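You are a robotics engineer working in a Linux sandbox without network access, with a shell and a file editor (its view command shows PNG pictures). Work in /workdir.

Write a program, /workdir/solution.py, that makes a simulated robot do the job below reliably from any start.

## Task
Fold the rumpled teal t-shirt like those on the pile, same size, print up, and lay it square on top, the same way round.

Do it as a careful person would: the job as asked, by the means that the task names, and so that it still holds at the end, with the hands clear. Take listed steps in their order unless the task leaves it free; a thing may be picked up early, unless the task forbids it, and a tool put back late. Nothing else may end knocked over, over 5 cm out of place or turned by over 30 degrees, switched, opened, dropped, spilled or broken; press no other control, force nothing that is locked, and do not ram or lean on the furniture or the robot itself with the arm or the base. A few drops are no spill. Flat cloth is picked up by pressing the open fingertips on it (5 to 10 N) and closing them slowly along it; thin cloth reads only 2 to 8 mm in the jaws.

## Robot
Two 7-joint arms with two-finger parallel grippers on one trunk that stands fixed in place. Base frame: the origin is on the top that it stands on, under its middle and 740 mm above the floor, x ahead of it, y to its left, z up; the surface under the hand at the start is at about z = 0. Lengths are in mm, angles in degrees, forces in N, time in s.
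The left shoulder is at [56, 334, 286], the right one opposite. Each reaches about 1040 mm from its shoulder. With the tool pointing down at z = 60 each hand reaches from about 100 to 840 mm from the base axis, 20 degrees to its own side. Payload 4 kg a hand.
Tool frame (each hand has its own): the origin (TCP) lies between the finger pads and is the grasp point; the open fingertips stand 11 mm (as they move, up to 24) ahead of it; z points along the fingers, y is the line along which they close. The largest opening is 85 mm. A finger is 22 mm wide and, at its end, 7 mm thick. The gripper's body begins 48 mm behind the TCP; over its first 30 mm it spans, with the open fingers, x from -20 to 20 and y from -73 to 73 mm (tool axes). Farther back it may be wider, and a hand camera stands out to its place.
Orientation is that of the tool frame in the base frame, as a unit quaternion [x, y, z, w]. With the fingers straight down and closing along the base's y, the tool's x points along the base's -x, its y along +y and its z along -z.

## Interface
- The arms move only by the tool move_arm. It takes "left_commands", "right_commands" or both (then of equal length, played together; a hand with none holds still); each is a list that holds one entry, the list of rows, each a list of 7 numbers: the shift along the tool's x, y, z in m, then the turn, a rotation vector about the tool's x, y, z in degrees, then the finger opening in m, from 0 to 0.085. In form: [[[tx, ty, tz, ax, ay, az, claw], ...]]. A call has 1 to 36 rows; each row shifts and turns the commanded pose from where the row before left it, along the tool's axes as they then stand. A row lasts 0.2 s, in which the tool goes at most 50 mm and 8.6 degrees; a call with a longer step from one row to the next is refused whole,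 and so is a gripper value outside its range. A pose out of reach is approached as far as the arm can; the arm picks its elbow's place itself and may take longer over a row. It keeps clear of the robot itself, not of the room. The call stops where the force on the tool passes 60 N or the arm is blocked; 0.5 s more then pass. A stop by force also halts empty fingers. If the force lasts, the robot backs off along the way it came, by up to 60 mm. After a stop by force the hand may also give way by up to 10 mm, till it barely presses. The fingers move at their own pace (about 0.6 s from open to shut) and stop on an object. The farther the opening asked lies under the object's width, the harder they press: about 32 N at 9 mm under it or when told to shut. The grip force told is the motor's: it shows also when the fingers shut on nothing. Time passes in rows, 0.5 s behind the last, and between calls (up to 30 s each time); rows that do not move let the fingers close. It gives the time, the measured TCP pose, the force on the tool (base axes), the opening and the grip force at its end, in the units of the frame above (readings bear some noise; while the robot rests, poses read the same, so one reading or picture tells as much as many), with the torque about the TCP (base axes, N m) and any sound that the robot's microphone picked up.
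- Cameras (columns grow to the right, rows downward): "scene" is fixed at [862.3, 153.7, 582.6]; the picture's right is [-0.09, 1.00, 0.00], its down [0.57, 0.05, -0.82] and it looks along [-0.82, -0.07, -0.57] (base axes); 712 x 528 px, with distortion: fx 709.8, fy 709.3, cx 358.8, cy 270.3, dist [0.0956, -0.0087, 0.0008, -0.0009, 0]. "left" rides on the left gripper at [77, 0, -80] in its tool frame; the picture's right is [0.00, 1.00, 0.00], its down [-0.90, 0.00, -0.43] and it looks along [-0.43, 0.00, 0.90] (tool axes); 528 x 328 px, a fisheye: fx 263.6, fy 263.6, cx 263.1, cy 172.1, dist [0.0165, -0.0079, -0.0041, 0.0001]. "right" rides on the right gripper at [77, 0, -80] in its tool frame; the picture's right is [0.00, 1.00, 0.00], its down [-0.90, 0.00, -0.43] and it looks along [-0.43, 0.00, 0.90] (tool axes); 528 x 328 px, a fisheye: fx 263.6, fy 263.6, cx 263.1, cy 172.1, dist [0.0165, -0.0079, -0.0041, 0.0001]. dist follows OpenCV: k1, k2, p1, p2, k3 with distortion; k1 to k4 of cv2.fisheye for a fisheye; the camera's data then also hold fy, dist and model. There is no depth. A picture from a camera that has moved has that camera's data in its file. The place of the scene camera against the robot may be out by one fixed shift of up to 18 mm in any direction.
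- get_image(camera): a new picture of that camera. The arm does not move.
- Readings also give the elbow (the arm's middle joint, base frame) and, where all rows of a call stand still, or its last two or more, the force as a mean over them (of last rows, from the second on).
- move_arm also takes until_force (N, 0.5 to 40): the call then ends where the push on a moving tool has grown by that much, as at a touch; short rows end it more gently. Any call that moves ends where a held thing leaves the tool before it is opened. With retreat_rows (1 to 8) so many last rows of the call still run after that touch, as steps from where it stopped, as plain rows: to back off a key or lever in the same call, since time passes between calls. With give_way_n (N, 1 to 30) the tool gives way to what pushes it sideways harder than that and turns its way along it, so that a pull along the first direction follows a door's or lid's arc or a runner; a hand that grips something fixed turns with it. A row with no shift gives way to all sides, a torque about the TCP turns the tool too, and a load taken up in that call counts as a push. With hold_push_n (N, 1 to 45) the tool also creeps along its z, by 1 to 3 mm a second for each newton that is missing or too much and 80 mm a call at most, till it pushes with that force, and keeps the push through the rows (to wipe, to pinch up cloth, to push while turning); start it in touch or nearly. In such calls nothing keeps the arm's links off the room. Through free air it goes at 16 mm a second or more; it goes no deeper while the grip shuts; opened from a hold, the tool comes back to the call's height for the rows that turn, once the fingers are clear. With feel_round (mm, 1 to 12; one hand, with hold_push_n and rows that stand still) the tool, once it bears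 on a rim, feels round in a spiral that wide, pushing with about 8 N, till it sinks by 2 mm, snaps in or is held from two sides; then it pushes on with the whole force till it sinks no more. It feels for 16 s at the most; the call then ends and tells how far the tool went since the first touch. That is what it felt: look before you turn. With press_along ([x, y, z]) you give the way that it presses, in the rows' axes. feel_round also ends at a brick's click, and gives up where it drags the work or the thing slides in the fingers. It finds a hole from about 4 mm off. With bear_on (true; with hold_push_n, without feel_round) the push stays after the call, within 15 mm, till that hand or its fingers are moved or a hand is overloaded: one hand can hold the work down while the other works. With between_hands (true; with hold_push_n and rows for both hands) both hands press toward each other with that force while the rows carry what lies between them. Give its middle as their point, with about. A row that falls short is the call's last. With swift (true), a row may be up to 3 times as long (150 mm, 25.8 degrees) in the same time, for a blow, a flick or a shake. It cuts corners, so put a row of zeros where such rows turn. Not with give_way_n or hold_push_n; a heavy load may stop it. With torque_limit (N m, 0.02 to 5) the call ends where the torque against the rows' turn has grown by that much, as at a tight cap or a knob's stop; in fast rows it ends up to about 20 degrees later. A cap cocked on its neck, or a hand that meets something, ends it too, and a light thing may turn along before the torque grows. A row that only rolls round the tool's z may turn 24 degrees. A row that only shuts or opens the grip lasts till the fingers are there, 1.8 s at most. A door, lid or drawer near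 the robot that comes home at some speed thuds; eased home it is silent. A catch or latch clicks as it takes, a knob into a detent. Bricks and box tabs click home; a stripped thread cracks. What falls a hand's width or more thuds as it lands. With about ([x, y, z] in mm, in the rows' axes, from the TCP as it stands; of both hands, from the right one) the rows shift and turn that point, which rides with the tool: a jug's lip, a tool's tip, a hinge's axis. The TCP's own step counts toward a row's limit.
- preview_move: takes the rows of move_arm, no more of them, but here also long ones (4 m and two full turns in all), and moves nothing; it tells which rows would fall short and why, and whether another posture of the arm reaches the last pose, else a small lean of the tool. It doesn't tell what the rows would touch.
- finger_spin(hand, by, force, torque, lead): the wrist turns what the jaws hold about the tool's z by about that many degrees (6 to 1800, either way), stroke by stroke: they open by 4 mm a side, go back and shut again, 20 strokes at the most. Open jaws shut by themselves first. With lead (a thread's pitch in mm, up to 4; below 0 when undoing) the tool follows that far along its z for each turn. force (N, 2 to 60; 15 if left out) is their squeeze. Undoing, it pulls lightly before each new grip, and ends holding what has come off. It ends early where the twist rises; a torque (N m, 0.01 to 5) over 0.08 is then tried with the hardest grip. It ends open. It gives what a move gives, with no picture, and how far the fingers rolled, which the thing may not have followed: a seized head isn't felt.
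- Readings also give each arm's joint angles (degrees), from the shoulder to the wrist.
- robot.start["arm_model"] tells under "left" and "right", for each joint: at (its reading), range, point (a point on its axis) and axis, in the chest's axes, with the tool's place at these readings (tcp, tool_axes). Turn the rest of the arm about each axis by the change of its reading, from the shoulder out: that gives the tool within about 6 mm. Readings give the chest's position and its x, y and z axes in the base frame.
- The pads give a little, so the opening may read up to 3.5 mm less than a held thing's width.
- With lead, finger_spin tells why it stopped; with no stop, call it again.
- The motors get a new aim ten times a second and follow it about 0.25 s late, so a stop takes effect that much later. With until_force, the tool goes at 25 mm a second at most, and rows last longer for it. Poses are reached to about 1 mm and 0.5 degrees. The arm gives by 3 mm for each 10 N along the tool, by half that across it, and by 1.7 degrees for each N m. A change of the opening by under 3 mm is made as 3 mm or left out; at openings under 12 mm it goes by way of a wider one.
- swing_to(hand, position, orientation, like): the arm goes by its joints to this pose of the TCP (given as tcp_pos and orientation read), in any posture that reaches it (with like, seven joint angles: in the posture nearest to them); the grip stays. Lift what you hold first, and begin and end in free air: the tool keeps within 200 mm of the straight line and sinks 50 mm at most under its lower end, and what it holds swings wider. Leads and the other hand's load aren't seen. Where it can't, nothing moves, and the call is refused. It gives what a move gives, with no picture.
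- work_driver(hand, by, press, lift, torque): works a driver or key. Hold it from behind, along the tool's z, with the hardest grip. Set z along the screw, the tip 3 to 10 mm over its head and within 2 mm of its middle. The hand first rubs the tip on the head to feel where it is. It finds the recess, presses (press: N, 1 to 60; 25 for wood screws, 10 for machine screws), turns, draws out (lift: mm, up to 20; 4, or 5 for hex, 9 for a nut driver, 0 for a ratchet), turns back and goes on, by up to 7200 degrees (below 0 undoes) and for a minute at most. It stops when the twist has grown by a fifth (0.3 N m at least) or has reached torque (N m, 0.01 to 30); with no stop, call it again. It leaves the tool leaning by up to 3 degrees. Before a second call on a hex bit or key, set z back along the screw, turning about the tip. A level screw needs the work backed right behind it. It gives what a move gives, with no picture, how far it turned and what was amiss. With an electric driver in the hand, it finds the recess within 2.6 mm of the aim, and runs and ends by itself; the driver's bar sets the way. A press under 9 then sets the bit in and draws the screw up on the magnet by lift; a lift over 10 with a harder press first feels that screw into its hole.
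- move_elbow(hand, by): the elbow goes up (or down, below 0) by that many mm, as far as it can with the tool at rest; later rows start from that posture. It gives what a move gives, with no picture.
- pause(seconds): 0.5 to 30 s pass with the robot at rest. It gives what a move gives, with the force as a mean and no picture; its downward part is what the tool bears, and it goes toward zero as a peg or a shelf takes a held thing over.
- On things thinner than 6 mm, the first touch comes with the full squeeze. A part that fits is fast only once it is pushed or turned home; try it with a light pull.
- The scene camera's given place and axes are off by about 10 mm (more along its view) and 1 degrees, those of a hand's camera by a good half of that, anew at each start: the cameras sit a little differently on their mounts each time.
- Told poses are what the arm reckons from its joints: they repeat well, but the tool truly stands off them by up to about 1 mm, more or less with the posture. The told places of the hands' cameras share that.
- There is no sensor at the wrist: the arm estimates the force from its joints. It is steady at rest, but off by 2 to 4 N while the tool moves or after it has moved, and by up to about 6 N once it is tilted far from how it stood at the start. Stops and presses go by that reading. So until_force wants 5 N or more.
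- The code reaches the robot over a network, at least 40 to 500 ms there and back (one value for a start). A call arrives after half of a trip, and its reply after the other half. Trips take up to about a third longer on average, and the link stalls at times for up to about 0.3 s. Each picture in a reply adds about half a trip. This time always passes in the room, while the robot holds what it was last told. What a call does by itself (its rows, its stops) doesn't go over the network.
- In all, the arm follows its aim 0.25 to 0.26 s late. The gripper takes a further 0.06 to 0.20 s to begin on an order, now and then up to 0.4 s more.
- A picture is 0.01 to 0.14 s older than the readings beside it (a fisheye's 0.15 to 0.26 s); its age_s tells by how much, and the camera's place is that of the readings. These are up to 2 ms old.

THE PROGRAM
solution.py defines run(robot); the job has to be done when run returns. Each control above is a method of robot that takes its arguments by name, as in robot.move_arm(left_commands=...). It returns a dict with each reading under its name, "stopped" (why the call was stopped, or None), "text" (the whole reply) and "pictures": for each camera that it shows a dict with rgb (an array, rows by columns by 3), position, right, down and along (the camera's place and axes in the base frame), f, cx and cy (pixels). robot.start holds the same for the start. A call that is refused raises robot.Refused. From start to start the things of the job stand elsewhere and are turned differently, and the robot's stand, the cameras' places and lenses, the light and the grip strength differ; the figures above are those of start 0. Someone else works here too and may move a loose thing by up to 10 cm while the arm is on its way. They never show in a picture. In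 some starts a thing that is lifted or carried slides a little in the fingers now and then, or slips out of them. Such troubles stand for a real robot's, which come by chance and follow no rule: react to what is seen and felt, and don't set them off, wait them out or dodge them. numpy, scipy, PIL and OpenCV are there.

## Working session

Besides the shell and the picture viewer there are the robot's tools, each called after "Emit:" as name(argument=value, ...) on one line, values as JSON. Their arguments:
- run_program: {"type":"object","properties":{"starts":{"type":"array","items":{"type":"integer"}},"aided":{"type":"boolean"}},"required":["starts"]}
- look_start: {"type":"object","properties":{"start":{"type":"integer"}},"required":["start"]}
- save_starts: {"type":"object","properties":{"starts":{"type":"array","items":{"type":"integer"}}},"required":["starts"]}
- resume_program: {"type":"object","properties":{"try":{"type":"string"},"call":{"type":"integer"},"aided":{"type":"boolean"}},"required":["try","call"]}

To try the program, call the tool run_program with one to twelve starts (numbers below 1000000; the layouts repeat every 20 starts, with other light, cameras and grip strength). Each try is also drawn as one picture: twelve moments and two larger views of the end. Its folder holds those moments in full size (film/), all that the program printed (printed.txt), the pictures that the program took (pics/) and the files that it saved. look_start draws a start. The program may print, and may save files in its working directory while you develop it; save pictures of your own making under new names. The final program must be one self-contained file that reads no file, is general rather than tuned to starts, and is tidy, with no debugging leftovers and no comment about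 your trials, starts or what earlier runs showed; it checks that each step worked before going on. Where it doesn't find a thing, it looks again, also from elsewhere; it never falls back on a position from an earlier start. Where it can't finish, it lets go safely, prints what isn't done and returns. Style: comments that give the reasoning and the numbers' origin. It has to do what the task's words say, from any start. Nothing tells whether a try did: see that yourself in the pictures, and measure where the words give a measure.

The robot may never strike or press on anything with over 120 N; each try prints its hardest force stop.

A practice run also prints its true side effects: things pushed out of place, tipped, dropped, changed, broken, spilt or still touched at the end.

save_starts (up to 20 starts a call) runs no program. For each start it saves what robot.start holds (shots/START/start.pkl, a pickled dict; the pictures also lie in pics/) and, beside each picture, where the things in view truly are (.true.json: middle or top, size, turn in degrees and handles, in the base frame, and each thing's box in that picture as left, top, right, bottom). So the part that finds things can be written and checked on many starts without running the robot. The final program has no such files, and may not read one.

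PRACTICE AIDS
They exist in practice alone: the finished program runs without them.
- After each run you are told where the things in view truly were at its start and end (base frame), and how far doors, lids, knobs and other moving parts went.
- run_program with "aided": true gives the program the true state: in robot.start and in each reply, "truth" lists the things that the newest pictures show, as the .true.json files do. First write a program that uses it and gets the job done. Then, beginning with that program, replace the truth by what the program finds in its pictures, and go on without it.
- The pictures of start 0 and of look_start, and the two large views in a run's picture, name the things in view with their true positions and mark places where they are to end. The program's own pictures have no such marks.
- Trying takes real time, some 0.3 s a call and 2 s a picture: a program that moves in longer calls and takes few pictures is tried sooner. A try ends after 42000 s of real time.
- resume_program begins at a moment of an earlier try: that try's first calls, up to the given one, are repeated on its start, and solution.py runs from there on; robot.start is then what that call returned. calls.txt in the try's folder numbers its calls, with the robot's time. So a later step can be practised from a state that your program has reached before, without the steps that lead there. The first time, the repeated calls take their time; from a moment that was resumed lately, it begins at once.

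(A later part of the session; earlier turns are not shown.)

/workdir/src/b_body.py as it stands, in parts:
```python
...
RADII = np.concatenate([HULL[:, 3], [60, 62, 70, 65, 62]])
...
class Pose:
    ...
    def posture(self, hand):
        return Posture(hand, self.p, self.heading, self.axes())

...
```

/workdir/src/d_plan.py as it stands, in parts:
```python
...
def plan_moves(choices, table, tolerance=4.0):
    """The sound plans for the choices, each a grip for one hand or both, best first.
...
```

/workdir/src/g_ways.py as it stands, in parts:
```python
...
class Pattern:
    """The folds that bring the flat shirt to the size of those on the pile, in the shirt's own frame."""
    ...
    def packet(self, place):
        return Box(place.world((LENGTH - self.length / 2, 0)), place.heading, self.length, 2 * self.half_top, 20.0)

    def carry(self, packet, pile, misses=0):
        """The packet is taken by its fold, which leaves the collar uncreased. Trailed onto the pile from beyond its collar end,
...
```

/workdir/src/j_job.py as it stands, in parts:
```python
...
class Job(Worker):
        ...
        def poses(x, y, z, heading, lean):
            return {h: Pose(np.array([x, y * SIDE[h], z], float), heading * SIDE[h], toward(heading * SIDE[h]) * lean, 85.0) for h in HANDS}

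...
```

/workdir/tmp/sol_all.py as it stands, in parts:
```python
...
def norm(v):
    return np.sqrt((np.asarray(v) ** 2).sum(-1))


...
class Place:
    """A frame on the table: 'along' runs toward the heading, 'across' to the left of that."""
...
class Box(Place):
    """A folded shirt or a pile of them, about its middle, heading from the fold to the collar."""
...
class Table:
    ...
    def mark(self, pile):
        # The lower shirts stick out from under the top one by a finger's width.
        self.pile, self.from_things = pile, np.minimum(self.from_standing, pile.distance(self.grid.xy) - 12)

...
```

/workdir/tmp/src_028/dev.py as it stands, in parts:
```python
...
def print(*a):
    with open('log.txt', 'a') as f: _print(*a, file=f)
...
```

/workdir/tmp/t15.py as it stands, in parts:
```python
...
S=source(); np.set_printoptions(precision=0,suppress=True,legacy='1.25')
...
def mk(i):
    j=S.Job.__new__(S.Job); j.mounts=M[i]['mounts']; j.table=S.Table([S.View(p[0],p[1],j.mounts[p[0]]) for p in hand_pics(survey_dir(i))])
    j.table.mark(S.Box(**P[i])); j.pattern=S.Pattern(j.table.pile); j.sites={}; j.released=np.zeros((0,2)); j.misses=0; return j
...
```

```bash
cd /workdir && grep -hv '^  #' runs/030_start38/log.txt runs/030_start58/log.txt | cut -c1-250; cat runs/030_start38/printed.txt | tail -5
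```

```text
PILE Box(origin=array([-86., 195.]), heading=-117.34987258911133, length=221.39588928222656, width=185.19337463378906, top=55.0)
PLAN (284, -336, 66) 10 3.4 {'left': -3, 'right': -3} True [] l H-31 L[10.  4.] @10 L[  5. -13.] r H-30 L[-2. 20.] @10 L[-40. -22.]
PLAN (284, -336, 66) 16 5.3 {'left': -3, 'right': -1} True [('left', 8, " the robot's body", 39.0), ('right', 9, ' the other arm', 66.0)] l H-33 L[12. -3.] @10 L[ 20. -20.] r H157 L[-15.  27.] @10 L[-45. -18.]
   REFUSED swing_to it found no way there; nothing moved
   REFUSED swing_to it found no way there; nothing moved
   REFUSED swing_to it found no way there; nothing moved
   REFUSED swing_to it found no way there; nothing moved
PLAN (284, -336, 66) 17 2.5 {'right': -3, 'left': -3} False [] r H-28 L[-6.  8.] @10 L[-21.  -6.] l H-30 L[-22.  31.] @10 L[-58. -18.]
PLAN (300, -384, 78) 13 3.3 {'left': -3, 'right': -3} True [] l H-33 L[12.  8.] @10 L[-17.  -6.] r H-30 L[-0. 19.] @10 L[-44. -21.]
   REFUSED swing_to it found no way there; nothing moved
   REFUSED swing_to it found no way there; nothing moved
   REFUSED swing_to it found no way there; nothing moved
   REFUSED swing_to it found no way there; nothing moved
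PLAN (300, -384, 78) 15 2.5 {'right': -3, 'left': -3} False [] r H-28 L[-6.  7.] @10 L[-23.  -5.] l H-30 L[-21.  31.] @10 L[-52. -18.]
PLAN (300, -384, 78) 20 5.6 {'left': -3, 'right': -1} True [('left', 18, ' (1 is at the shoulder)', 81.0), ('right', 12, ' the other arm', 10.0)] l H-34 L[16. -2.] @10 L[ 14. -15.] r H162 L[-15.  27.] @10 L[-44. -21.] [127. 109. 119.  97.  84. 151.  
PLAN (332, -416, 96) 13 3.2 {'left': -3, 'right': -3} True [] l H-33 L[13. 10.] @10 L[-18.  -5.] r H-30 L[-2. 20.] @10 L[-46. -21.]
   REFUSED swing_to it found no way there; nothing moved
   REFUSED swing_to it found no way there; nothing moved
   REFUSED swing_to it found no way there; nothing moved
   REFUSED swing_to it found no way there; nothing moved
PLAN (332, -416, 96) 13 3.3 {'right': -3, 'left': -3} False [] r H-28 L[-7.  9.] @10 L[-24.  -4.] l H-29 L[-22.  31.] @10 L[-55. -19.]
PLAN (332, -416, 96) 32 6.8 {'right': -3, 'left': -5} True [('left', 9, ' the other arm', 88.0), ('right', 9, ' the other arm', 123.0)] r H-31 L[-5.  5.] @10 L[-21.  -6.] l H-197 L[-22.  32.] @10 L[-48. -19.]
   REFUSED swing_to it found no way there; nothing moved
   REFUSED swing_to it found no way there; nothing moved
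PLAN (414, -285, 114) 11 4.3 {'left': -3, 'right': -3} True [('left', 13, ' the other arm', 39.0)] l H-29 L[10.  3.] @10 L[  3. -14.] r H-29 L[ 0. 19.] @10 L[-40. -23.]
   REFUSED swing_to it found no way there; nothing moved
   REFUSED swing_to it found no way there; nothing moved
PLAN (414, -285, 114) 11 1.7 {'right': -3, 'left': -3} True [('left', 10, ' the other arm', 68.0), ('right', 8, ' the other arm', 31.0)] r H-28 L[-5.  7.] @10 L[-21.  -6.] l H-31 L[-19.  28.] @10 L[-56. -16.]
   REFUSED swing_to it found no way there; nothing moved
   REFUSED swing_to it found no way there; nothing moved
PLAN (414, -285, 114) 15 8.1 {'left': -5, 'right': -3} True [('left', 8, " the robot's body", 17.0)] l H-208 L[11.  2.] @10 L[  7. -16.] r H-28 L[ 9. 15.] @10 L[-31. -24.]
PLAN (590, -355, 148) 10 2.0 {'right': -3, 'left': -3} True [('left', 10, ' the other arm', 123.0), ('right', 9, ' the other arm', 135.0)] r H-29 L[-5.  6.] @10 L[-21.  -6.] l H-31 L[-19.  29.] @10 L[-48. -18.]
PLAN (590, -355, 148) 22 4.7 {'right': -3, 'left': -5} True [('right', 9, ' the other arm', 104.0)] r H-35 L[-5.  4.] @10 L[-19.  -8.] l H-198 L[-25.  31.] @10 L[-51. -20.]
PLAN (204, -288, 354) 14 4.4 {'left': -7, 'right': -7} True [] l H-33 L[13.  9.] @10 L[-18.  -5.] r H-29 L[-3. 20.] @10 L[-47. -20.]
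PLAN (204, -288, 354) 44 10.6 {'left': -7, 'right': -5} True [('left', 18, ' (1 is at the shoulder)', 72.0), ('right', 10, " the robot's body", 7.0)] l H-33 L[16.  2.] @10 L[ 16. -12.] r H161 L[-17.  26.] @10 L[-44. -21.] [128. 109. 121.  99.  87. 15
PLAN (188, -64, 312) 44 10.3 {'left': -7, 'right': -5} True [('left', 13, ' the other arm', 20.0), ('right', 10, " the robot's body", 6.0)] l H-33 L[17.  2.] @10 L[ 14. -13.] r H161 L[-15.  27.] @10 L[-42. -22.]
PILE Box(origin=array([-84., 193.]), heading=-118.53998184204102, length=223.31985473632812, width=186.28482055664062, top=57.0)
PLAN (284, -336, 66) 10 2.5 {'left': -3, 'right': -3} True [('left', 13, ' the other arm', 21.0), ('right', 13, ' the other arm', 19.0)] l H-31 L[11.  1.] @10 L[  7. -14.] r H-33 L[-6. 19.] @10 L[-42. -23.]
   REFUSED swing_to it found no way there; nothing moved
   REFUSED swing_to it found no way there; nothing moved
   REFUSED swing_to it found no way there; nothing moved
   REFUSED swing_to it found no way there; nothing moved
PLAN (284, -336, 66) 17 2.2 {'right': -3, 'left': -3} False [] r H-30 L[-5.  7.] @10 L[-22.  -5.] l H-33 L[-19.  27.] @10 L[-54. -17.]
PLAN (284, -336, 66) 22 7.1 {'left': -3, 'right': -1} True [('left', 8, " the robot's body", 33.0), ('right', 18, ' the other arm', 79.0)] l H-33 L[14. -3.] @10 L[ 13. -18.] r H160 L[-15.  27.] @10 L[-53. -19.] [ 51.  95.  38. 106.  58.  99.  79.  58
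PLAN (300, -384, 78) 14 4.5 {'left': -3, 'right': -3} True [('left', 14, ' the other arm', 43.0)] l H-33 L[12.  7.] @10 L[  3. -12.] r H-30 L[-3. 18.] @10 L[-43. -22.]
   REFUSED swing_to it found no way there; nothing moved
   REFUSED swing_to it found no way there; nothing moved
   REFUSED swing_to it found no way there; nothing moved
   REFUSED swing_to it found no way there; nothing moved
PLAN (300, -384, 78) 15 2.0 {'right': -3, 'left': -3} False [] r H-28 L[-4.  7.] @10 L[-22.  -5.] l H-32 L[-18.  27.] @10 L[-51. -18.]
PLAN (300, -384, 78) 27 8.9 {'left': -3, 'right': -1} True [('left', 8, " the robot's body", 10.0), ('right', 13, ' the other arm', 52.0)] l H-36 L[17. -1.] @10 L[ 11. -15.] r H156 L[-15.  27.] @10 L[-44. -22.]
   REFUSED swing_to it found no way there; nothing moved
   REFUSED swing_to it found no way there; nothing moved
PLAN (332, -416, 96) 15 2.8 {'left': -3, 'right': -3} True [] l H-35 L[13. 11.] @10 L[-17.  -6.] r H-32 L[-5. 19.] @10 L[-51. -21.]
   REFUSED swing_to it found no way there; nothing moved
   REFUSED swing_to it found no way there; nothing moved
   REFUSED swing_to it found no way there; nothing moved
   REFUSED swing_to it found no way there; nothing moved
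PLAN (332, -416, 96) 18 5.8 {'right': -3, 'left': -3} False [] r H-28 L[-8. 15.] @10 L[-24.  -5.] l H-30 L[-22.  31.] @10 L[-56. -20.]
PLAN (332, -416, 96) 32 3.9 {'right': -3, 'left': -5} True [('left', 10, ' the other arm', 116.0), ('right', 9, ' the other arm', 136.0)] r H-33 L[-4.  5.] @10 L[-22.  -6.] l H-198 L[-24.  29.] @10 L[-52. -20.]
   REFUSED swing_to it found no way there; nothing moved
   REFUSED swing_to it found no way there; nothing moved
PLAN (414, -285, 114) 11 3.4 {'left': -3, 'right': -3} True [('right', 13, ' the other arm', 9.0)] l H-30 L[11.  2.] @10 L[  4. -14.] r H-31 L[-4. 19.] @10 L[-43. -23.]
   REFUSED swing_to it found no way there; nothing moved
   REFUSED swing_to it found no way there; nothing moved
PLAN (414, -285, 114) 13 1.9 {'right': -3, 'left': -3} True [('left', 9, ' the other arm', 119.0), ('right', 8, ' the other arm', 21.0)] r H-34 L[-5.  5.] @10 L[-21.  -6.] l H-32 L[-19.  27.] @10 L[-62. -18.]
   REFUSED swing_to it found no way there; nothing moved
   REFUSED swing_to it found no way there; nothing moved
PLAN (414, -285, 114) 18 9.0 {'left': -5, 'right': -3} True [] l H-209 L[12.  2.] @10 L[  7. -16.] r H-29 L[ 8. 15.] @10 L[-34. -24.]
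PLAN (590, -355, 148) 24 8.6 {'right': -3, 'left': -3} True [('left', 10, ' the other arm', 126.0), ('right', 8, ' the other arm', 18.0)] r H-39 L[-9. 17.] @10 L[-24.  -7.] l H-27 L[-22.  32.] @10 L[-53. -21.]
PLAN (590, -355, 148) 24 4.3 {'right': -3, 'left': -5} True [('left', 9, ' the other arm', 108.0), ('right', 9, ' the other arm', 135.0)] r H-33 L[-4.  5.] @10 L[-20.  -7.] l H-198 L[-23.  30.] @10 L[-52. -20.]
PLAN (204, -288, 354) 27 9.8 {'left': -7, 'right': -7} True [] l H-31 L[13.  8.] @10 L[-18.  -4.] r H-30 L[ 2. 19.] @10 L[-43. -20.]
```

```bash
cd /workdir/tmp && cat > t39.py <<'EOF'
import sys,re; sys.path.insert(0,'/workdir/tmp')
from t28 import *
np.set_printoptions(linewidth=200)
j=mk(18); T=j.table; T.mark(S.Box(np.array([-84.,193.]),-118.54,223.3,186.3,57.)); P=S.Pattern(T.pile)
def one(site):
    place=S.Place(np.array(site[:2],float),site[2]); out=f'{site}'
    for p in S.plan_moves(P.carry(P.packet(place),T.pile),T,12.)[:1]:
        out+=f' cost {p.cost:.0f} {list(p.turns.items())}\n   '
        for k in range(8,18):
            a,b=(p.poses[h][k].posture(h).balls for h in S.HANDS); d=S.norm(a[:,None]-b)-S.RADII[:,None]-S.RADII
            o=np.argsort(d,axis=None)[:3]; out+=f' {k}:'+','.join(f'{i//16}-{i%16}={d.flat[i]:.0f}' for i in o)
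        out+='\n    '+' '.join(f'{k}:'+'/'.join(f'{p.poses[h][k].heading:.0f}{p.poses[h][k].lean}' for h in S.HANDS) for k in range(11,16))
    return out
print('\n'.join(Pool(2).map(one,[(284,-336,66),(300,-384,78),(332,-416,96),(414,-285,114)],1)))
EOF
export OMP_NUM_THREADS=1; python3 t39.py; cd ..; grep -h "preview_move.*fall short" runs/02[468]_start*/log.txt | grep -c "other arm"; grep -h "preview_move" runs/02[468]_start*/log.txt | wc -l;  grep -c "preview_move.*other arm" runs/02[468]_start*/log.txt | grep -v ':0'
```

```text
(284, -336, 66) cost 11 [('left', -3), ('right', -3)]
    8:6-2=58,6-0=76,6-4=83 9:15-9=31,15-8=34,15-10=50 10:15-10=60,6-2=63,15-9=70 11:15-10=46,6-2=58,15-9=65 12:15-10=23,15-9=43,6-2=53 13:15-10=13,15-9=31,6-2=50 14:15-10=22,15-9=37,6-2=48 15:6-5=36,6-4=39,15-10=46 16:6-5=28,6-4=33,7-5=47 17:6-5=28,6-4=33,7-5=47
    11:-42[  3. -17.]/-61[-40. -22.] 12:-42[ -1. -19.]/-55[-39. -21.] 13:-41[ -1. -17.]/-49[-33. -14.] 14:-38[  3. -11.]/-43[-23.  -3.] 15:-34[ 7. -4.]/-37[-13.   8.]
(300, -384, 78) cost 14 [('left', -3), ('right', -3)]
    8:6-2=57,6-0=74,6-4=83 9:15-9=40,15-8=41,15-10=58 10:6-2=59,15-10=64,6-0=72 11:15-10=51,6-2=55,15-9=69 12:15-10=24,15-9=44,6-2=52 13:15-10=12,15-9=30,6-2=49 14:15-10=21,15-9=37,6-2=46 15:6-5=34,6-4=36,15-10=43 16:6-5=23,6-4=27,7-5=38 17:6-5=23,6-4=27,7-5=38
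    11:-47[ -1. -17.]/-59[-40. -21.] 12:-50[ -4. -22.]/-53[-37. -19.] 13:-48[ -3. -20.]/-47[-31. -13.] 14:-43[  2. -10.]/-41[-22.  -2.] 15:-38[ 7. -1.]/-36[-12.   8.]
(332, -416, 96) cost 15 [('left', -3), ('right', -3)]
    8:6-2=14,6-0=17,7-2=37 9:6-0=12,6-2=20,7-2=36 10:6-2=24,6-0=26,7-2=50 11:6-2=31,6-0=41,6-4=61 12:15-10=27,6-2=44,15-9=48 13:15-10=12,15-9=30,6-2=48 14:15-10=20,15-9=36,6-2=45 15:6-5=36,6-4=37,15-10=42 16:6-5=23,6-4=27,7-5=37 17:6-5=23,6-4=27,7-5=37
    11:-45[-13. -13.]/-60[-45. -20.] 12:-47[ -8. -20.]/-54[-40. -20.] 13:-47[ -3. -19.]/-48[-33. -14.] 14:-42[  2. -10.]/-43[-23.  -3.] 15:-38[7. 0.]/-37[-13.   8.]
(414, -285, 114) cost 11 [('left', -3), ('right', -3)]
    8:6-2=57,15-5=72,6-0=77 9:15-9=26,15-8=32,15-10=43 10:6-2=57,15-10=58,14-10=69 11:15-10=46,6-2=53,15-9=65 12:15-10=25,15-9=44,6-2=49 13:15-10=15,15-9=33,6-2=47 14:15-10=23,15-9=38,6-2=48 15:6-5=37,6-4=40,15-10=46 16:6-5=30,6-4=35,7-5=50 17:6-5=30,6-4=35,7-5=50
    11:-38[  2. -16.]/-62[-40. -22.] 12:-39[ -1. -18.]/-56[-39. -20.] 13:-38[ -0. -16.]/-50[-33. -14.] 14:-35[  3. -10.]/-44[-24.  -3.] 15:-33[ 7. -4.]/-37[-14.   8.]
22
846
runs/024_start42/log.txt:1
runs/026_start56/log.txt:4
runs/026_start62/log.txt:2
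runs/028_start102/log.txt:1
runs/028_start58/log.txt:4
runs/028_start78/log.txt:5
runs/028_start82/log.txt:1
runs/028_start98/log.txt:4
```

```bash
cd /workdir && ls && wc -l src/*.py && ls tmp | head -100
```

```text
dev
old
pics
runs
shots
solution.py
src
start0
tmp
  100 src/a_head.py
  216 src/b_body.py
  163 src/c_views.py
  121 src/d_plan.py
   38 src/dev.py
  160 src/e_shirt.py
  138 src/e_sight.py
  117 src/f_hands.py
  184 src/g_ways.py
   86 src/h_sites.py
  344 src/j_job.py
 1667 total
a.png
b.png
e.py
e1.py
e2.py
e3.py
e30.py
e31.py
e32.py
e40.py
ed.py
fin.py
fin2.py
fv.py
geo.py
h.py
heaps.pkl
hv.py
kin.py
last.sh
lg.sh
load.py
looks.py
mk.sh
mont.py
mounts.pkl
om.py
piles.pkl
pv.py
rejob.py
rs.py
sc0.png
sc1.png
show.py
sites.png
sites15.pkl
sm.sh
sol_all.py
src_015
src_018
src_022
src_024
src_026
src_028
t1.py
t10.py
t11.py
t12.py
t13.py
t14.py
t15.out
t15.py
t16.py
t17.py
t18.py
t19.py
t2.py
t20.py
t21.py
t22.py
t23.py
t24.py
t25.py
t26.py
t27.py
t28.py
t29.py
t3.py
t30.py
t31.py
t32.py
t33.py
t34.py
t35.py
t36.py
t37.py
t38.py
t39.py
t4.py
t5.py
t6.py
t7.py
t8.py
t9.py
tables.pkl
top.png
tp.py
tv.py
wd.py
xl.sh
```

```bash
cd /workdir && cat src/a_head.py src/b_body.py
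```

```text
"""Fold a rumpled t-shirt like those on the pile and lay it on top of them."""
import itertools
from dataclasses import dataclass, replace

import cv2
import numpy as np
from scipy import ndimage, optimize, spatial
from scipy.spatial.transform import Rotation

HANDS = ("left", "right")
SIDE = {"left": 1, "right": -1}
OTHER = {"left": "right", "right": "left"}
UP = np.array([0.0, 0.0, 1.0])


class Hopeless(Exception):
    """The job can't be finished."""


class Trouble(Exception):
    """A step did not come off."""


class Missed(Trouble):
    """A step did not begin: the cloth lies much as it did."""


class Lost(Trouble):
    """The shirt is not to be seen on the table."""


class Askew(Trouble):
    """The shirt lies on the pile, but not well enough."""


def norm(v):
    return np.sqrt((np.asarray(v) ** 2).sum(-1))


def dot(a, b):
    return (a * b).sum(-1)


def unit(v):
    return v / np.maximum(norm(v), 1e-9)[..., None]


def toward(degrees):
    return np.stack([np.cos(np.radians(degrees)), np.sin(np.radians(degrees))], -1)


def bearing(v):
    return np.degrees(np.arctan2(v[..., 1], v[..., 0]))


def wrap(degrees, period=360.0):
    return (degrees + period / 2) % period - period / 2


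def left_of(v):
    return np.stack([-v[..., 1], v[..., 0]], -1)


def at(xy, z):
    xy = np.asarray(xy, float)[..., :2]
    return np.concatenate([xy, np.broadcast_to(z, xy.shape[:-1])[..., None]], -1)


def excess(v):
    return np.maximum(v, 0.0)


@dataclass
class Place:
    """A frame on the table: 'along' runs toward the heading, 'across' to the left of that."""
    origin: np.ndarray
    heading: float

    def world(self, points):
        points, way = np.asarray(points, float), toward(self.heading)
        return self.origin + points[..., :1] * way + points[..., 1:2] * left_of(way)

    def local(self, xy):
        offset, way = np.asarray(xy, float)[..., :2] - self.origin, toward(self.heading)
        return np.stack([dot(offset, way), dot(offset, left_of(way))], -1)


@dataclass
class Box(Place):
    """A folded shirt or a pile of them, about its middle, heading from the fold to the collar."""
    length: float
    width: float
    top: float

    def corners(self, margin=0.0):
        return self.world(np.array([(1, 1), (-1, 1), (-1, -1), (1, -1)]) * (self.length / 2 + margin, self.width / 2 + margin))

    def distance(self, xy):
        over = np.abs(self.local(xy)) - (self.length / 2, self.width / 2)
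        return norm(excess(over)) + np.minimum(over.max(-1), 0)


# ---------------------------------------------------------------- the robot's body

# From the arm model: where the arms stand, then shoulder height, upper arm, forearm, and wrist to TCP.
FOOT = {"left": np.array([60.0, 330.0]), "right": np.array([60.0, -330.0])}
SHOULDER_Z, UPPER_ARM, FOREARM, HAND = 286.0, 421.0, 314.0, 310.0
# Shut fingertips stand this far ahead of the TCP; they are 22 mm wide.
FINGERTIP, FINGER_HALF_WIDTH = 24.3, 11.0
# Balls (x, y, z in tool axes, radius) round fingers, knuckles, body, plug, camera, wrist module and wrist.
HULL = np.array([(0, 22, -8, 20), (0, -22, -8, 20), (0, 35, -60, 26), (0, -35, -60, 26), (0, 0, -110, 46),
                 (-42, 0, -122, 20), (77, 0, -85, 26), (50, 0, -165, 46), (0, 0, -175, 50), (0, 0, -240, 52), (0, 0, -310, 62)], float)
# Three more balls lie along the forearm, up to the elbow, and two along the upper arm.
RADII = np.concatenate([HULL[:, 3], [60, 62, 70, 65, 62]])
# The arms' columns and the foot of the mast between them: (place, height, the berth that the robot keeps from it with each ball).
BERTHS = np.array([20, 20, 22, 22, 36, 30, 20] + [36] * 9)
POSTS, POST_RADIUS = [(FOOT["left"], 340.0, BERTHS), (FOOT["right"], 340.0, BERTHS), (np.zeros(2), 130.0, 6.0)], 52.0


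def tool_axes(heading, lean):
    """The tool's axes, as columns. heading: the side on which its camera rides; lean: the level
    direction in which the fingers point, as long as their angle from the plumb line. Takes arrays."""
    angle = np.radians(norm(lean))
    z = at(np.radians(lean) * np.sinc(angle / np.pi)[..., None], -np.cos(angle))
    level = at(toward(heading), 0.0)
    x = level - (dot(level, z) / (1 - z[..., 2]))[..., None] * (z - UP)
    return np.stack([x, np.cross(z, x), z], -1)


@dataclass
class Pose:
    p: np.ndarray
    heading: float
    lean: np.ndarray
    gap: float

    def axes(self):
        return tool_axes(self.heading, self.lean)

    def posture(self, hand):
        return Posture(hand, self.p, self.heading, self.axes())

    def blend(self, other, s):
        return Pose(self.p + (other.p - self.p) * s, self.heading + (other.heading - self.heading) * s,
                    self.lean + (other.lean - self.lean) * s, self.gap + (other.gap - self.gap) * s)

    def moved(self, shift, gap=None):
        return replace(self, p=self.p + shift, gap=self.gap if gap is None else gap)

    def opened(self, gap, toward_moving):
        """These shut jaws opened so that one fingertip stays in its place, and the other goes off in about that direction."""
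        axes = self.axes()
        line = at(unit(axes[:2, 1]) * np.sign(axes[:2, 1] @ toward_moving[:2]), 0.0)
        return self.moved(line * gap / 2 + axes[:, 2] * setback(gap), gap)


# An idle hand waits high up on its own side, or ahead of its column.
PARKED, AHEAD = ({h: Pose(at(FOOT[h] + 340 * toward(angle * SIDE[h]), 380.0), angle * SIDE[h], np.zeros(2), 85.0) for h in HANDS}
                 for angle in (80.0, 10.0))


def setback(gap):
    """By how much the fingertips draw back as the jaws open: they swing on links of 57 mm."""
    return 56.9 - np.sqrt(57.15 ** 2 - (gap / 2 - 5.4) ** 2)


def tcp_for(tip, axes):
    """The TCP at which the shut fingertips are over the point tip, with their lower corner at its height."""
    return tip - FINGERTIP * axes[..., 2] + UP * FINGER_HALF_WIDTH * np.abs(axes[..., 2, :1])


class Posture:
    """How an arm stands, elbow up, with its tool in the given pose. Takes arrays."""

    def __init__(self, hand, p, heading, axes):
        self.hand = hand
        shoulder, fingers = at(FOOT[hand], SHOULDER_Z), axes[..., 2]
        wrist = p - HAND * fingers
        span = wrist - shoulder
        self.stretch, self.radius, azimuth = norm(span), norm(span[..., :2]), bearing(span)
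        crook = np.arccos(np.clip((self.stretch ** 2 - UPPER_ARM ** 2 - FOREARM ** 2) / (2 * UPPER_ARM * FOREARM), -1, 1))
        tilt = np.arctan2(self.radius, span[..., 2]) - np.arctan2(FOREARM * np.sin(crook), UPPER_ARM + FOREARM * np.cos(crook))
        outward, sideways = toward(azimuth), at(toward(azimuth + 90), 0.0)
        elbow = shoulder + UPPER_ARM * at(outward * np.sin(tilt)[..., None], np.cos(tilt))
        forearm = unit(wrist - elbow)
        hinge = unit(np.cross(forearm, fingers))
        self.bend = np.degrees(np.arccos(np.clip(dot(forearm, fingers), -1, 1)))
        self.twist = np.degrees(np.arctan2(dot(fingers, sideways), dot(fingers, np.cross(sideways, forearm))))
        roll = np.degrees(np.arctan2(dot(axes[..., 0], hinge), dot(axes[..., 0], np.cross(fingers, hinge))))
        # The heading counts whole turns, so that a way on which the last joint would wind up shows as such.
        self.roll = heading - azimuth + wrap(roll - heading + azimuth)
        self.plane = azimuth, np.degrees(tilt), np.degrees(crook)
        links = [wrist + (elbow - wrist) * s for s in (1 / 3, 2 / 3, 1)] + [shoulder + (elbow - shoulder) * s for s in (2 / 3, 1 / 3)]
        self.balls = np.concatenate([p[..., None, :] + HULL[:, :3] @ np.swapaxes(axes, -1, -2), np.stack(links, -2)], -2)

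    def joints(self):
        (azimuth, tilt, crook), side = self.plane, SIDE[self.hand]
        return [float(q) for q in (-side * azimuth, tilt, 0, crook, side * self.twist, self.bend, -side * wrap(self.roll))]

    def faults(self, table):
        """By how many mm or degrees the pose breaks each of its limits. The elbow's range allows a stretch of
        244 to 735 mm, the wrist bends 117 degrees and rolls 175; a straight wrist, or one over the shoulder,
        makes other joints whirl. The margins allow for the elbow's wandering off the top."""
        balls, hull = self.balls, len(HULL)
        overlaps = [RADII[2:] + 8 - balls[..., 2:, 2], RADII + 12 - table.over_pile(balls), RADII + 25 - table.over_fixtures(balls)]
        for place, height, berth in POSTS:
            gap = np.hypot(norm(balls[..., :2] - place), excess(balls[..., 2] - height + POST_RADIUS))
            overlaps.append((RADII + POST_RADIUS + berth - gap)[..., :hull if place is FOOT[self.hand] else None])
        # The mast leans back by 1 in 4, and no arm can get round behind it.
        ahead = balls[..., 0] + 8 + (balls[..., 2] - 100) / 4
        overlaps.append(RADII + 34 - np.hypot(excess(ahead), balls[..., 1]) + 0.3 * excess(-ahead))
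        limits = [262 - self.stretch, np.maximum((self.stretch - 716) / 4, self.stretch - 725), 150 - self.radius, 18 - self.bend, 2 * (self.bend - 108),
                  np.abs(self.roll) - 152, np.abs(self.twist) - 70, norm(excess(np.concatenate(overlaps, -1)))]
        return excess(np.stack(limits, -1))

    def clash(self, other):
        """By how many mm the two arms come too near each other."""
        apart = np.sqrt(excess(dot(self.balls, self.balls)[..., :, None] + dot(other.balls, other.balls)[..., None, :]
                               - 2 * self.balls @ np.swapaxes(other.balls, -1, -2)))
        # Where the elbows will be is less sure than where the hands will.
        link = np.arange(len(RADII)) >= len(HULL)
        return np.sqrt((excess(RADII[:, None] + RADII + 12 + 20 * np.outer(link, link) - apart) ** 2).sum((-1, -2)))


class Arms:
    """Sends poses to the arms and keeps track of what each was last told."""

    def __init__(self, robot):
        self.robot, self.now, self.aim = robot, robot.start, {}
        for h in HANDS:
            self.sync(h, min(85.0, self.width(h)))

    def width(self, h):
        return self.now[h + "_gripper_width"]

    def sync(self, h, gap):
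        axes = Rotation.from_quat(self.now[h + "_orientation"]).as_matrix()
        lean = unit(axes[:2, 2]) * np.degrees(np.arccos(np.clip(-axes[2, 2], -1, 1)))
        upright = Rotation.from_rotvec([-lean[1], lean[0], 0], degrees=True).as_matrix() @ axes
        near = self.aim[h].heading if h in self.aim else 0.0
        self.aim[h] = Pose(np.array(self.now[h + "_tcp_pos"], float), near + wrap(bearing(upright[:, 0]) - near), lean, gap)

    def chains(self, ways, pace=47.0, turn=8.0):
        """The ways (hand: poses) cut into steps that fit a row, both hands in time."""
        chains = {h: [self.aim[h]] for h in ways}
        for keys in zip(*ways.values()):
            legs = [(chains[h], chains[h][-1], key) for h, key in zip(ways, keys)]
            count = int(np.ceil(max(max(norm(b.p - a.p) / pace, (abs(b.heading - a.heading) + norm(b.lean - a.lean)) / turn, 0.5)
                                    for _, a, b in legs)))
            for chain, a, b in legs:
                chain += [a.blend(b, (i + 1) / count) for i in range(count)]
        return chains

    @staticmethod
    def rows(chains, first=0):
        def row(a, b):
            back = a.axes().T
            spin = Rotation.from_matrix(back @ b.axes()).as_rotvec(degrees=True)
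            return [float(v) for v in (*(back @ (b.p - a.p) / 1000), *spin, np.clip(b.gap, 0, 85) / 1000)]
        return {h + "_commands": [[row(a, b) for a, b in zip(chain[first:first + 36], chain[first + 1:])]]
                for h, chain in chains.items()}

    def can_play(self, ways):
        reply = self.robot.preview_move(**self.rows(self.chains(ways, pace=1000.0, turn=60.0)))
        return "every row is in reach" in reply["text"]

    def play(self, ways, pace=47.0, pressing=False):
        """Go through the poses. False if the move was cut short."""
        chains = self.chains(ways, pace)
        count = len(next(iter(chains.values()))) - 1
        for first in range(0, count, 36):
            self.now = self.robot.move_arm(**self.rows(chains, first))
            short = bool(self.now["stopped"]) or "out of reach" in self.now["text"]
            for h, chain in chains.items():
                self.aim[h] = chain[min(first + 36, count)]
                # A hand that presses stands off its aim, and the next rows count from the aim.
                if short or not pressing:
                    self.sync(h, self.aim[h].gap)
            if short:
                return False
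        return True

    def touch_down(self, hands, depth):
        """Sink by so much at most, till a hand presses lightly."""
        self.now = self.robot.move_arm(**self.rows(self.chains({h: [self.aim[h].moved(-UP * depth)] for h in hands}, pace=1.5)), until_force=5.0)
        for h in hands:
            self.sync(h, self.aim[h].gap)

    def swing_one(self, h, pose):
        """Go to the pose by the joints, and with the elbow up. False if no way is found."""
        try:
            self.now = self.robot.swing_to(hand=h, position=pose.p.tolist(), like=pose.posture(h).joints(),
                                           orientation=Rotation.from_matrix(pose.axes()).as_quat().tolist())
        except self.robot.Refused:
            return False
        self.aim[h] = replace(pose, gap=self.aim[h].gap)
        self.sync(h, self.aim[h].gap)
        if self.now["stopped"] or norm(self.aim[h].p - pose.p) > 15:
            raise Trouble(f"the {h} arm was stopped on its way")
        return True

    def swing(self, poses):
        """Take both hands to these poses, one after the other. False if no way is found."""
        # The hand whose goal is farther from the other arm goes first, and so makes way.
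        order = sorted(HANDS, key=lambda h: -norm(poses[h].posture(h).balls[:, None] - self.aim[OTHER[h]].posture(OTHER[h]).balls).min())
        for hands in (order, order[::-1]):
            if all(self.swing_one(h, poses[h]) for h in hands):
                return True
        # A swing keeps near the straight line and wide of the other arm. So go round by the front, stop short, and close in by rows.
        short = {h: poses[h].moved(at(70 * unit(poses[h].p - poses[OTHER[h]].p), 40.0)) for h in HANDS}
        for hands in (order, order[::-1]):
            for h in hands:
                self.swing_one(h, AHEAD[h])
            if all(self.swing_one(h, short[h]) for h in hands):
                return self.play({h: [replace(poses[h], gap=self.aim[h].gap)] for h in HANDS})
        return False
```

```bash
cd /workdir && cat src/c_views.py src/d_plan.py
```

```text
# ---------------------------------------------------------------- pictures

class Grid:
    """A map of the table top: columns run along x, rows along y."""

    def __init__(self, low, high, step):
        self.low, self.step = np.array(low, float), step
        xs, ys = (np.arange(a, b, step) for a, b in zip(low, high))
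        self.xy = np.stack(np.meshgrid(xs, ys), -1)
        self.shape = self.xy.shape[:2]

    @classmethod
    def round(cls, middle, reach, step):
        return cls(middle - reach, middle + reach, step)

    def place(self, cells):
        return self.low + np.asarray(cells, float) * self.step

    def cell(self, xy):
        return (np.asarray(xy, float) - self.low) / self.step

    def read(self, image, xy):
        c = self.cell(xy)
        return ndimage.map_coordinates(image, [c[..., 1].ravel(), c[..., 0].ravel()], order=1,
                                       mode="nearest").reshape(c.shape[:-1])

    def paint(self, polygon):
        mask = np.zeros(self.shape, np.uint8)
        cv2.fillPoly(mask, [np.round(self.cell(polygon) * 16).astype(np.int32)], 1, shift=4)
        return mask > 0

    def depth(self, mask):
        """Distance to the mask's border in mm, below zero outside it."""
        inner, outer = (cv2.distanceTransform(m.astype(np.uint8), cv2.DIST_L2, cv2.DIST_MASK_PRECISE)
                        for m in (mask, ~mask))
        return np.where(mask, inner - 0.5, 0.5 - outer) * self.step


class View:
    """A picture from a hand's fisheye. mount: that camera's true shift (mm) and turn
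    (degrees) against its told place, in its own axes."""

    def __init__(self, hand, picture, mount):
        self.hand, self.picture, self.mount = hand, picture, mount
        # Exposure differs from picture to picture, so the table's hue is taken from each.
        rgb = picture["rgb"].astype(np.float32)
        hues = greenness(rgb)[(greenness(rgb) < -0.08) & (rgb[..., 0] > 80) & (rgb[..., 2] < 0.55 * rgb[..., 0])]
        self.wood_hue = np.median(hues) if len(hues) else -0.2

    def is_wood(self, rgb):
        return (greenness(rgb) < 0.6 * self.wood_hue) & (rgb[..., 0] > 60) & (rgb[..., 2] < 0.55 * rgb[..., 0])

    def frame(self, mount=None):
        mount = self.mount if mount is None else mount
        axes = np.column_stack([self.picture[k] for k in ("right", "down", "along")])
        return self.picture["position"] + axes @ mount[:3], axes @ Rotation.from_rotvec(mount[3:], degrees=True).as_matrix()

    def pixels(self, points):
        origin, axes = self.frame()
        pic, local = self.picture, (points - origin) @ axes
        radius = np.hypot(local[..., 0], local[..., 1]) + 1e-9
        angle = np.arctan2(radius, local[..., 2])
        scale = angle * np.polyval([*pic["dist"][::-1], 1], angle ** 2) / radius
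        u, v = pic["cx"] + pic["f"] * scale * local[..., 0], pic["cy"] + pic["fy"] * scale * local[..., 1]
        height, width = pic["rgb"].shape[:2]
        # Past 1.05 rad the lens's rim darkens the picture.
        return u, v, (angle < 1.05) & (u > 1) & (u < width - 2) & (v > 1) & (v < height - 2)

    def flatten(self, grid, z=0.0):
        """The picture as it lies on the level z, and which cells it shows."""
        u, v, shown = self.pixels(np.dstack([grid.xy, np.full(grid.shape, z)]))
        rgb = cv2.remap(self.picture["rgb"].astype(np.float32), u.astype(np.float32), v.astype(np.float32), cv2.INTER_LINEAR)
        return rgb, shown

    def rays(self, points):
        """Directions to base-frame points, in the camera's axes."""
        origin, axes = self.frame()
        return (points - origin) @ axes

    def land(self, rays, z=0.0, mount=None):
        origin, axes = self.frame(mount)
        way = rays @ axes.T
        return origin[:2] + way[..., :2] * ((z - origin[2]) / way[..., 2:])


def greenness(rgb):
    """About +0.2 on the teal cloth, -0.25 on the wood and 0 on all that is grey, in any light."""
    return (rgb[..., 1] - rgb[..., 0]) / (rgb.sum(-1) + 30)


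def is_cloth(rgb):
    return (greenness(rgb) > 0.05) & (rgb[..., 2] > 1.05 * rgb[..., 0]) & (rgb[..., 1] > 25)


def disc(radius):
    return cv2.getStructuringElement(cv2.MORPH_ELLIPSE, (2 * radius + 1, 2 * radius + 1))


def grow(mask, cells):
    """The mask grown by so many cells, or shrunk if that is below zero."""
    change = cv2.dilate if cells > 0 else cv2.erode
    return change(mask.astype(np.uint8), disc(abs(int(cells)))) > 0


def patches(mask):
    """The mask's connected parts, largest first."""
    count, labels, stats, _ = cv2.connectedComponentsWithStats(mask.astype(np.uint8), connectivity=4)
    return [labels == k for k in sorted(range(1, count), key=lambda k: -stats[k, cv2.CC_STAT_AREA])[:12]]


def grain_matches(views, grid):
    """Pairs of spots of wood grain that two views share: (view, view, place, place, weight)."""
    half, slack = 14, 10
    grains, clear = [], []
    for view in views:
        rgb, shown = view.flatten(grid)
        light = np.log(rgb[..., 1] + 10)
        grains.append(cv2.GaussianBlur(light, (0, 0), 1.0) - cv2.GaussianBlur(light, (0, 0), 5))
        near = np.linalg.norm(grid.xy - view.frame()[0][:2], axis=-1) < view.frame()[0][2]
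        whole = grow(grow(view.is_wood(rgb), 1), -1) & shown & near
        clear.append(cv2.erode(whole.astype(np.uint8), np.ones((2 * half + 13,) * 2), borderValue=0) > 0)
    edge = half + slack
    for a, b in itertools.combinations(range(len(views)), 2):
        spots = np.argwhere((clear[a] & clear[b])[edge:-edge:20, edge:-edge:20]) * 20 + edge
        for r, c in spots[::1 + len(spots) // 60]:
            score = cv2.matchTemplate(grains[b][r - edge:r + edge + 1, c - edge:c + edge + 1],
                                      grains[a][r - half:r + half + 1, c - half:c + half + 1], cv2.TM_CCOEFF_NORMED)
            _, best, _, (i, j) = cv2.minMaxLoc(score)
            if best < 0.7 or not (0 < i < 2 * slack and 0 < j < 2 * slack):
                continue
            # Along the grain the peak is flat, so its curvature weighs each direction.
            s = score[j - 1:j + 2, i - 1:i + 2].astype(float)
            cross = (s[2, 2] + s[0, 0] - s[0, 2] - s[2, 0]) / 4
            curve = -np.array([[s[1, 0] - 2 * s[1, 1] + s[1, 2], cross], [cross, s[0, 1] - 2 * s[1, 1] + s[2, 1]]])
            if np.linalg.eigvalsh(curve)[0] > 0.004:
                shift = np.linalg.solve(curve, [(s[1, 2] - s[1, 0]) / 2, (s[2, 1] - s[0, 1]) / 2]) + (i - slack, j - slack)
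                yield a, b, grid.place((c, r)), grid.place(np.add((c, r), shift)), np.linalg.cholesky(curve / 0.1).T


def calibrate(views, mounts, grid):
    """Find how the hand cameras truly sit, so that all views agree on the wood's grain."""
    found = list(grain_matches(views, grid))
    if len(found) < 30:
        return None
    first, second, here, there, weight = (np.array(part) for part in zip(*found))
    sights = [(k, which, pick, views[k].rays(np.column_stack([spots[pick], np.zeros(pick.sum())])))
              for which, (index, spots) in enumerate(((first, here), (second, there)))
              for k in range(len(views)) for pick in [index == k] if pick.any()]
    # The mounts are said to be off by some 6 mm and 0.6 degrees.
    spread = np.tile([4, 4, 4, 0.4, 0.4, 0.4], 2)

    def misfit(x):
        landed = np.zeros((2, len(found), 2))
        for k, which, pick, rays in sights:
            landed[which, pick] = views[k].land(rays, mount=x.reshape(2, 6)[HANDS.index(views[k].hand)])
        return np.concatenate([np.einsum("nij,nj->ni", weight, landed[0] - landed[1]).ravel(), x / spread])

    best = optimize.least_squares(misfit, np.concatenate([mounts[h] for h in HANDS]), loss="soft_l1", x_scale=spread)
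    for h, mount in zip(HANDS, best.x.reshape(2, 6)):
        mounts[h][:] = mount
    return float(np.median(np.abs(best.fun)))


# ---------------------------------------------------------------- planning a move

# The hands come from this far above the cloth and leave to as far above it: a swing may sink by 50 mm.
HOVER = 160.0
# A tool's lean and twist are chosen at this many points: over the pinch, at it, on the way, at the release, over it.
KNOTS = 7


@dataclass
class Grip:
    """What one pair of fingertips is to do with the cloth."""
    way: np.ndarray      # their path, from the pinch to the release
    out: np.ndarray      # at each point of it, the bearing in which the held edge faces
    slack: float = 10.0  # by how many degrees the jaws may sit askew on that edge without harm
    skew: float = 60.0   # and at the most: a hand far out can only lean if its jaws close across the arm
    rest: int = 0        # the point at which hanging cloth is given time to stop swinging, if any
    gap: float = 32.0    # how far the jaws open; with 0 the fingertips only press on the cloth
    loose: float = 1.0   # what share of that they open at the release; the less, the more they back off as they rise
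    wipe: float = 24.0   # how far they stroke on after it
    cant: float = 0.0    # degrees by which the outer fingertip stands lower than the inner one at the pinch
    wring: float = 60.0  # by how many degrees the jaws may roll on the way, which wrings the cloth in them

    def onward(self):
        return at(unit((self.way[-1] - self.way[-2])[:2]), 0.0)

    def stations(self):
        """All that the middle of the jaws passes: over the pinch, open at it, the way, the end of the wipe, over that."""
        opened = self.way[0] + at(toward(self.out[0]), 0.0) * self.gap / 2
        wiped = self.way[-1] + self.onward() * (self.loose * self.gap / 2 + self.wipe)
        return np.vstack([opened + UP * HOVER, opened, self.way, wiped, wiped + UP * HOVER - self.onward() * 50 * (1 - self.loose)])


class Plan:
    """How the hands lean and twist along their ways so that they keep all limits and are otherwise as
    upright and as square to the cloth as may be. turns: quarter turns from each edge's bearing to the camera."""

    def __init__(self, grips, turns, table):
        self.grips, self.turns, self.table = grips, turns, table
        count = len(next(iter(grips.values())).way)
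        places = np.concatenate([[0, 1], np.linspace(1, KNOTS - 2, count), [KNOTS - 2, KNOTS - 1]])
        self.spread = excess(1 - np.abs(places[:, None] - np.arange(KNOTS)))
        size = len(grips) * KNOTS * 3
        probes = np.vstack([np.zeros(size), 0.05 * np.eye(size)])

        def slopes(x):
            r = self.misfits(x + probes)[0]
            return (r[1:] - r[0]).T / 0.05

        fit = optimize.least_squares(lambda x: self.misfits(x[None])[0][0], np.zeros(size), slopes,
                                     x_scale=10.0, ftol=0.004, max_nfev=45)
        self.cost, self.fault = fit.cost, float(self.misfits(fit.x[None])[1].max())
        # The shut jaws' poses at all stations, and at those of the way alone.
        self.poses = {h: [Pose(*pose, 0.0) for pose in zip(p[0], heading[0], lean[0])]
                      for h, _, _, p, heading, lean, _ in self.tools(fit.x[None])}
        self.ways = {h: poses[2:-2] for h, poses in self.poses.items()}

    def tools(self, x):
        for h, knots in zip(self.grips, np.moveaxis(x.reshape(len(x), -1, KNOTS, 3), 1, 0)):
            grip, values = self.grips[h], self.spread @ knots
            heading = np.pad(grip.out, 2, "edge") + 90 * self.turns[h] + values[..., 0]
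            lean = values[..., 1:] - self.spread[:, :2].sum(1)[:, None] * toward(grip.out[0]) * grip.cant
            axes = tool_axes(heading, lean)
            yield h, grip, knots, tcp_for(grip.stations(), axes), heading, lean, axes

    def misfits(self, x):
        wishes, faults, postures = [], [], []
        for h, grip, knots, p, heading, lean, axes in self.tools(x):
            postures.append(Posture(h, p, heading, axes))
            faults.append(postures[-1].faults(self.table).reshape(len(x), -1))
            # Both fingertips must reach the cloth at the pinch; a lean about the line between them does no harm up to 30 degrees.
            line = axes[:, 1, :, 1]
            cant = np.degrees(line[:, 2]) * np.sign(line[:, :2] @ toward(grip.out[0])) + grip.cant
            cant, nods = cant if grip.gap else cant / 7, np.degrees(axes[:, 1:-2:3, 2, 0])
            faults.append(excess(np.stack([3 * (np.abs(cant) - 4), 2 * (np.abs(nods[:, 0]) - 30), np.abs(knots[:, 1, 0]) - grip.skew,
                                           norm(knots[:, -2, 1:]) - 55], -1)))
            wishes += [knots[..., 0] / [60, grip.slack, 45, 45, 45, 2 * grip.slack, 60], cant[:, None] / 3, (nods - nods[:, :1]) / grip.wring,
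                       (knots[..., 1:] / np.array([50, 20, 50, 50, 50, 22, 50])[:, None]).reshape(len(x), -1),
                       np.diff(knots, axis=1).reshape(len(x), -1) / 30]
        if len(postures) == 1:
            postures.append(PARKED[OTHER[h]].posture(OTHER[h]))
        faults.append(postures[0].clash(postures[1]))
        faults = np.concatenate(faults, -1)
        return np.concatenate([faults / 2, *wishes], -1), faults


def awkwardness(hand, xy):
    """A quick guess at how hard it is for a hand to work at table height there, in mm."""
    own, mast, other = (norm(xy - place) for place in (FOOT[hand], np.zeros(2), FOOT[OTHER[hand]]))
    behind = excess(60 - xy[..., 0]) * np.where(SIDE[hand] * xy[..., 1] < 330, 1, 0.2)
    return excess(290 - own) + excess(own - 700) + 2 * excess(150 - mast) + 2 * excess(170 - other) + 2 * behind


def pair_awkwardness(a, b):
    """The same for the left hand at a and the right hand at b: the arms should not cross."""
    crossed = excess(wrap(np.abs(wrap(bearing(a - b) - 90))) - 100) * 5
    return awkwardness("left", a) + awkwardness("right", b) + crossed


def plan_moves(choices, table, tolerance=4.0):
    """The sound plans for the choices, each a grip for one hand or both, best first.
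    A fault of up to tolerance, in mm or degrees, is left to the margins of the limits."""
    plans = []
    for grips in choices:
        ways = {h: grip.way[:, :2] for h, grip in grips.items()}
        low = np.all([grip.way[:, 2] < 50 for grip in grips.values()], 0)
        guess = pair_awkwardness(ways["left"], ways["right"]) if len(grips) == 2 else awkwardness(*next(iter(ways.items())))
        if guess[low].max() > 400 or any(h in ways and norm(ways[h][0] - spot) < 20 for h, spot in table.shunned):
            continue
        options = []
        for h, grip in grips.items():
            roll = grip.out - bearing(ways[h] - FOOT[h])
            options.append([k for k in range(-9, 10, 2) if abs(roll[0] + 90 * k) < 160 + grip.skew
                            and np.abs(roll + 90 * k).max() < 230])
        plans += [Plan(grips, dict(zip(grips, turns)), table) for turns in itertools.product(*options)]
    return sorted((plan for plan in plans if plan.fault < tolerance), key=lambda plan: plan.cost)


def either_hand(grips):
    return [dict(zip(hands, grips)) for hands in itertools.permutations(HANDS, len(grips))]
```

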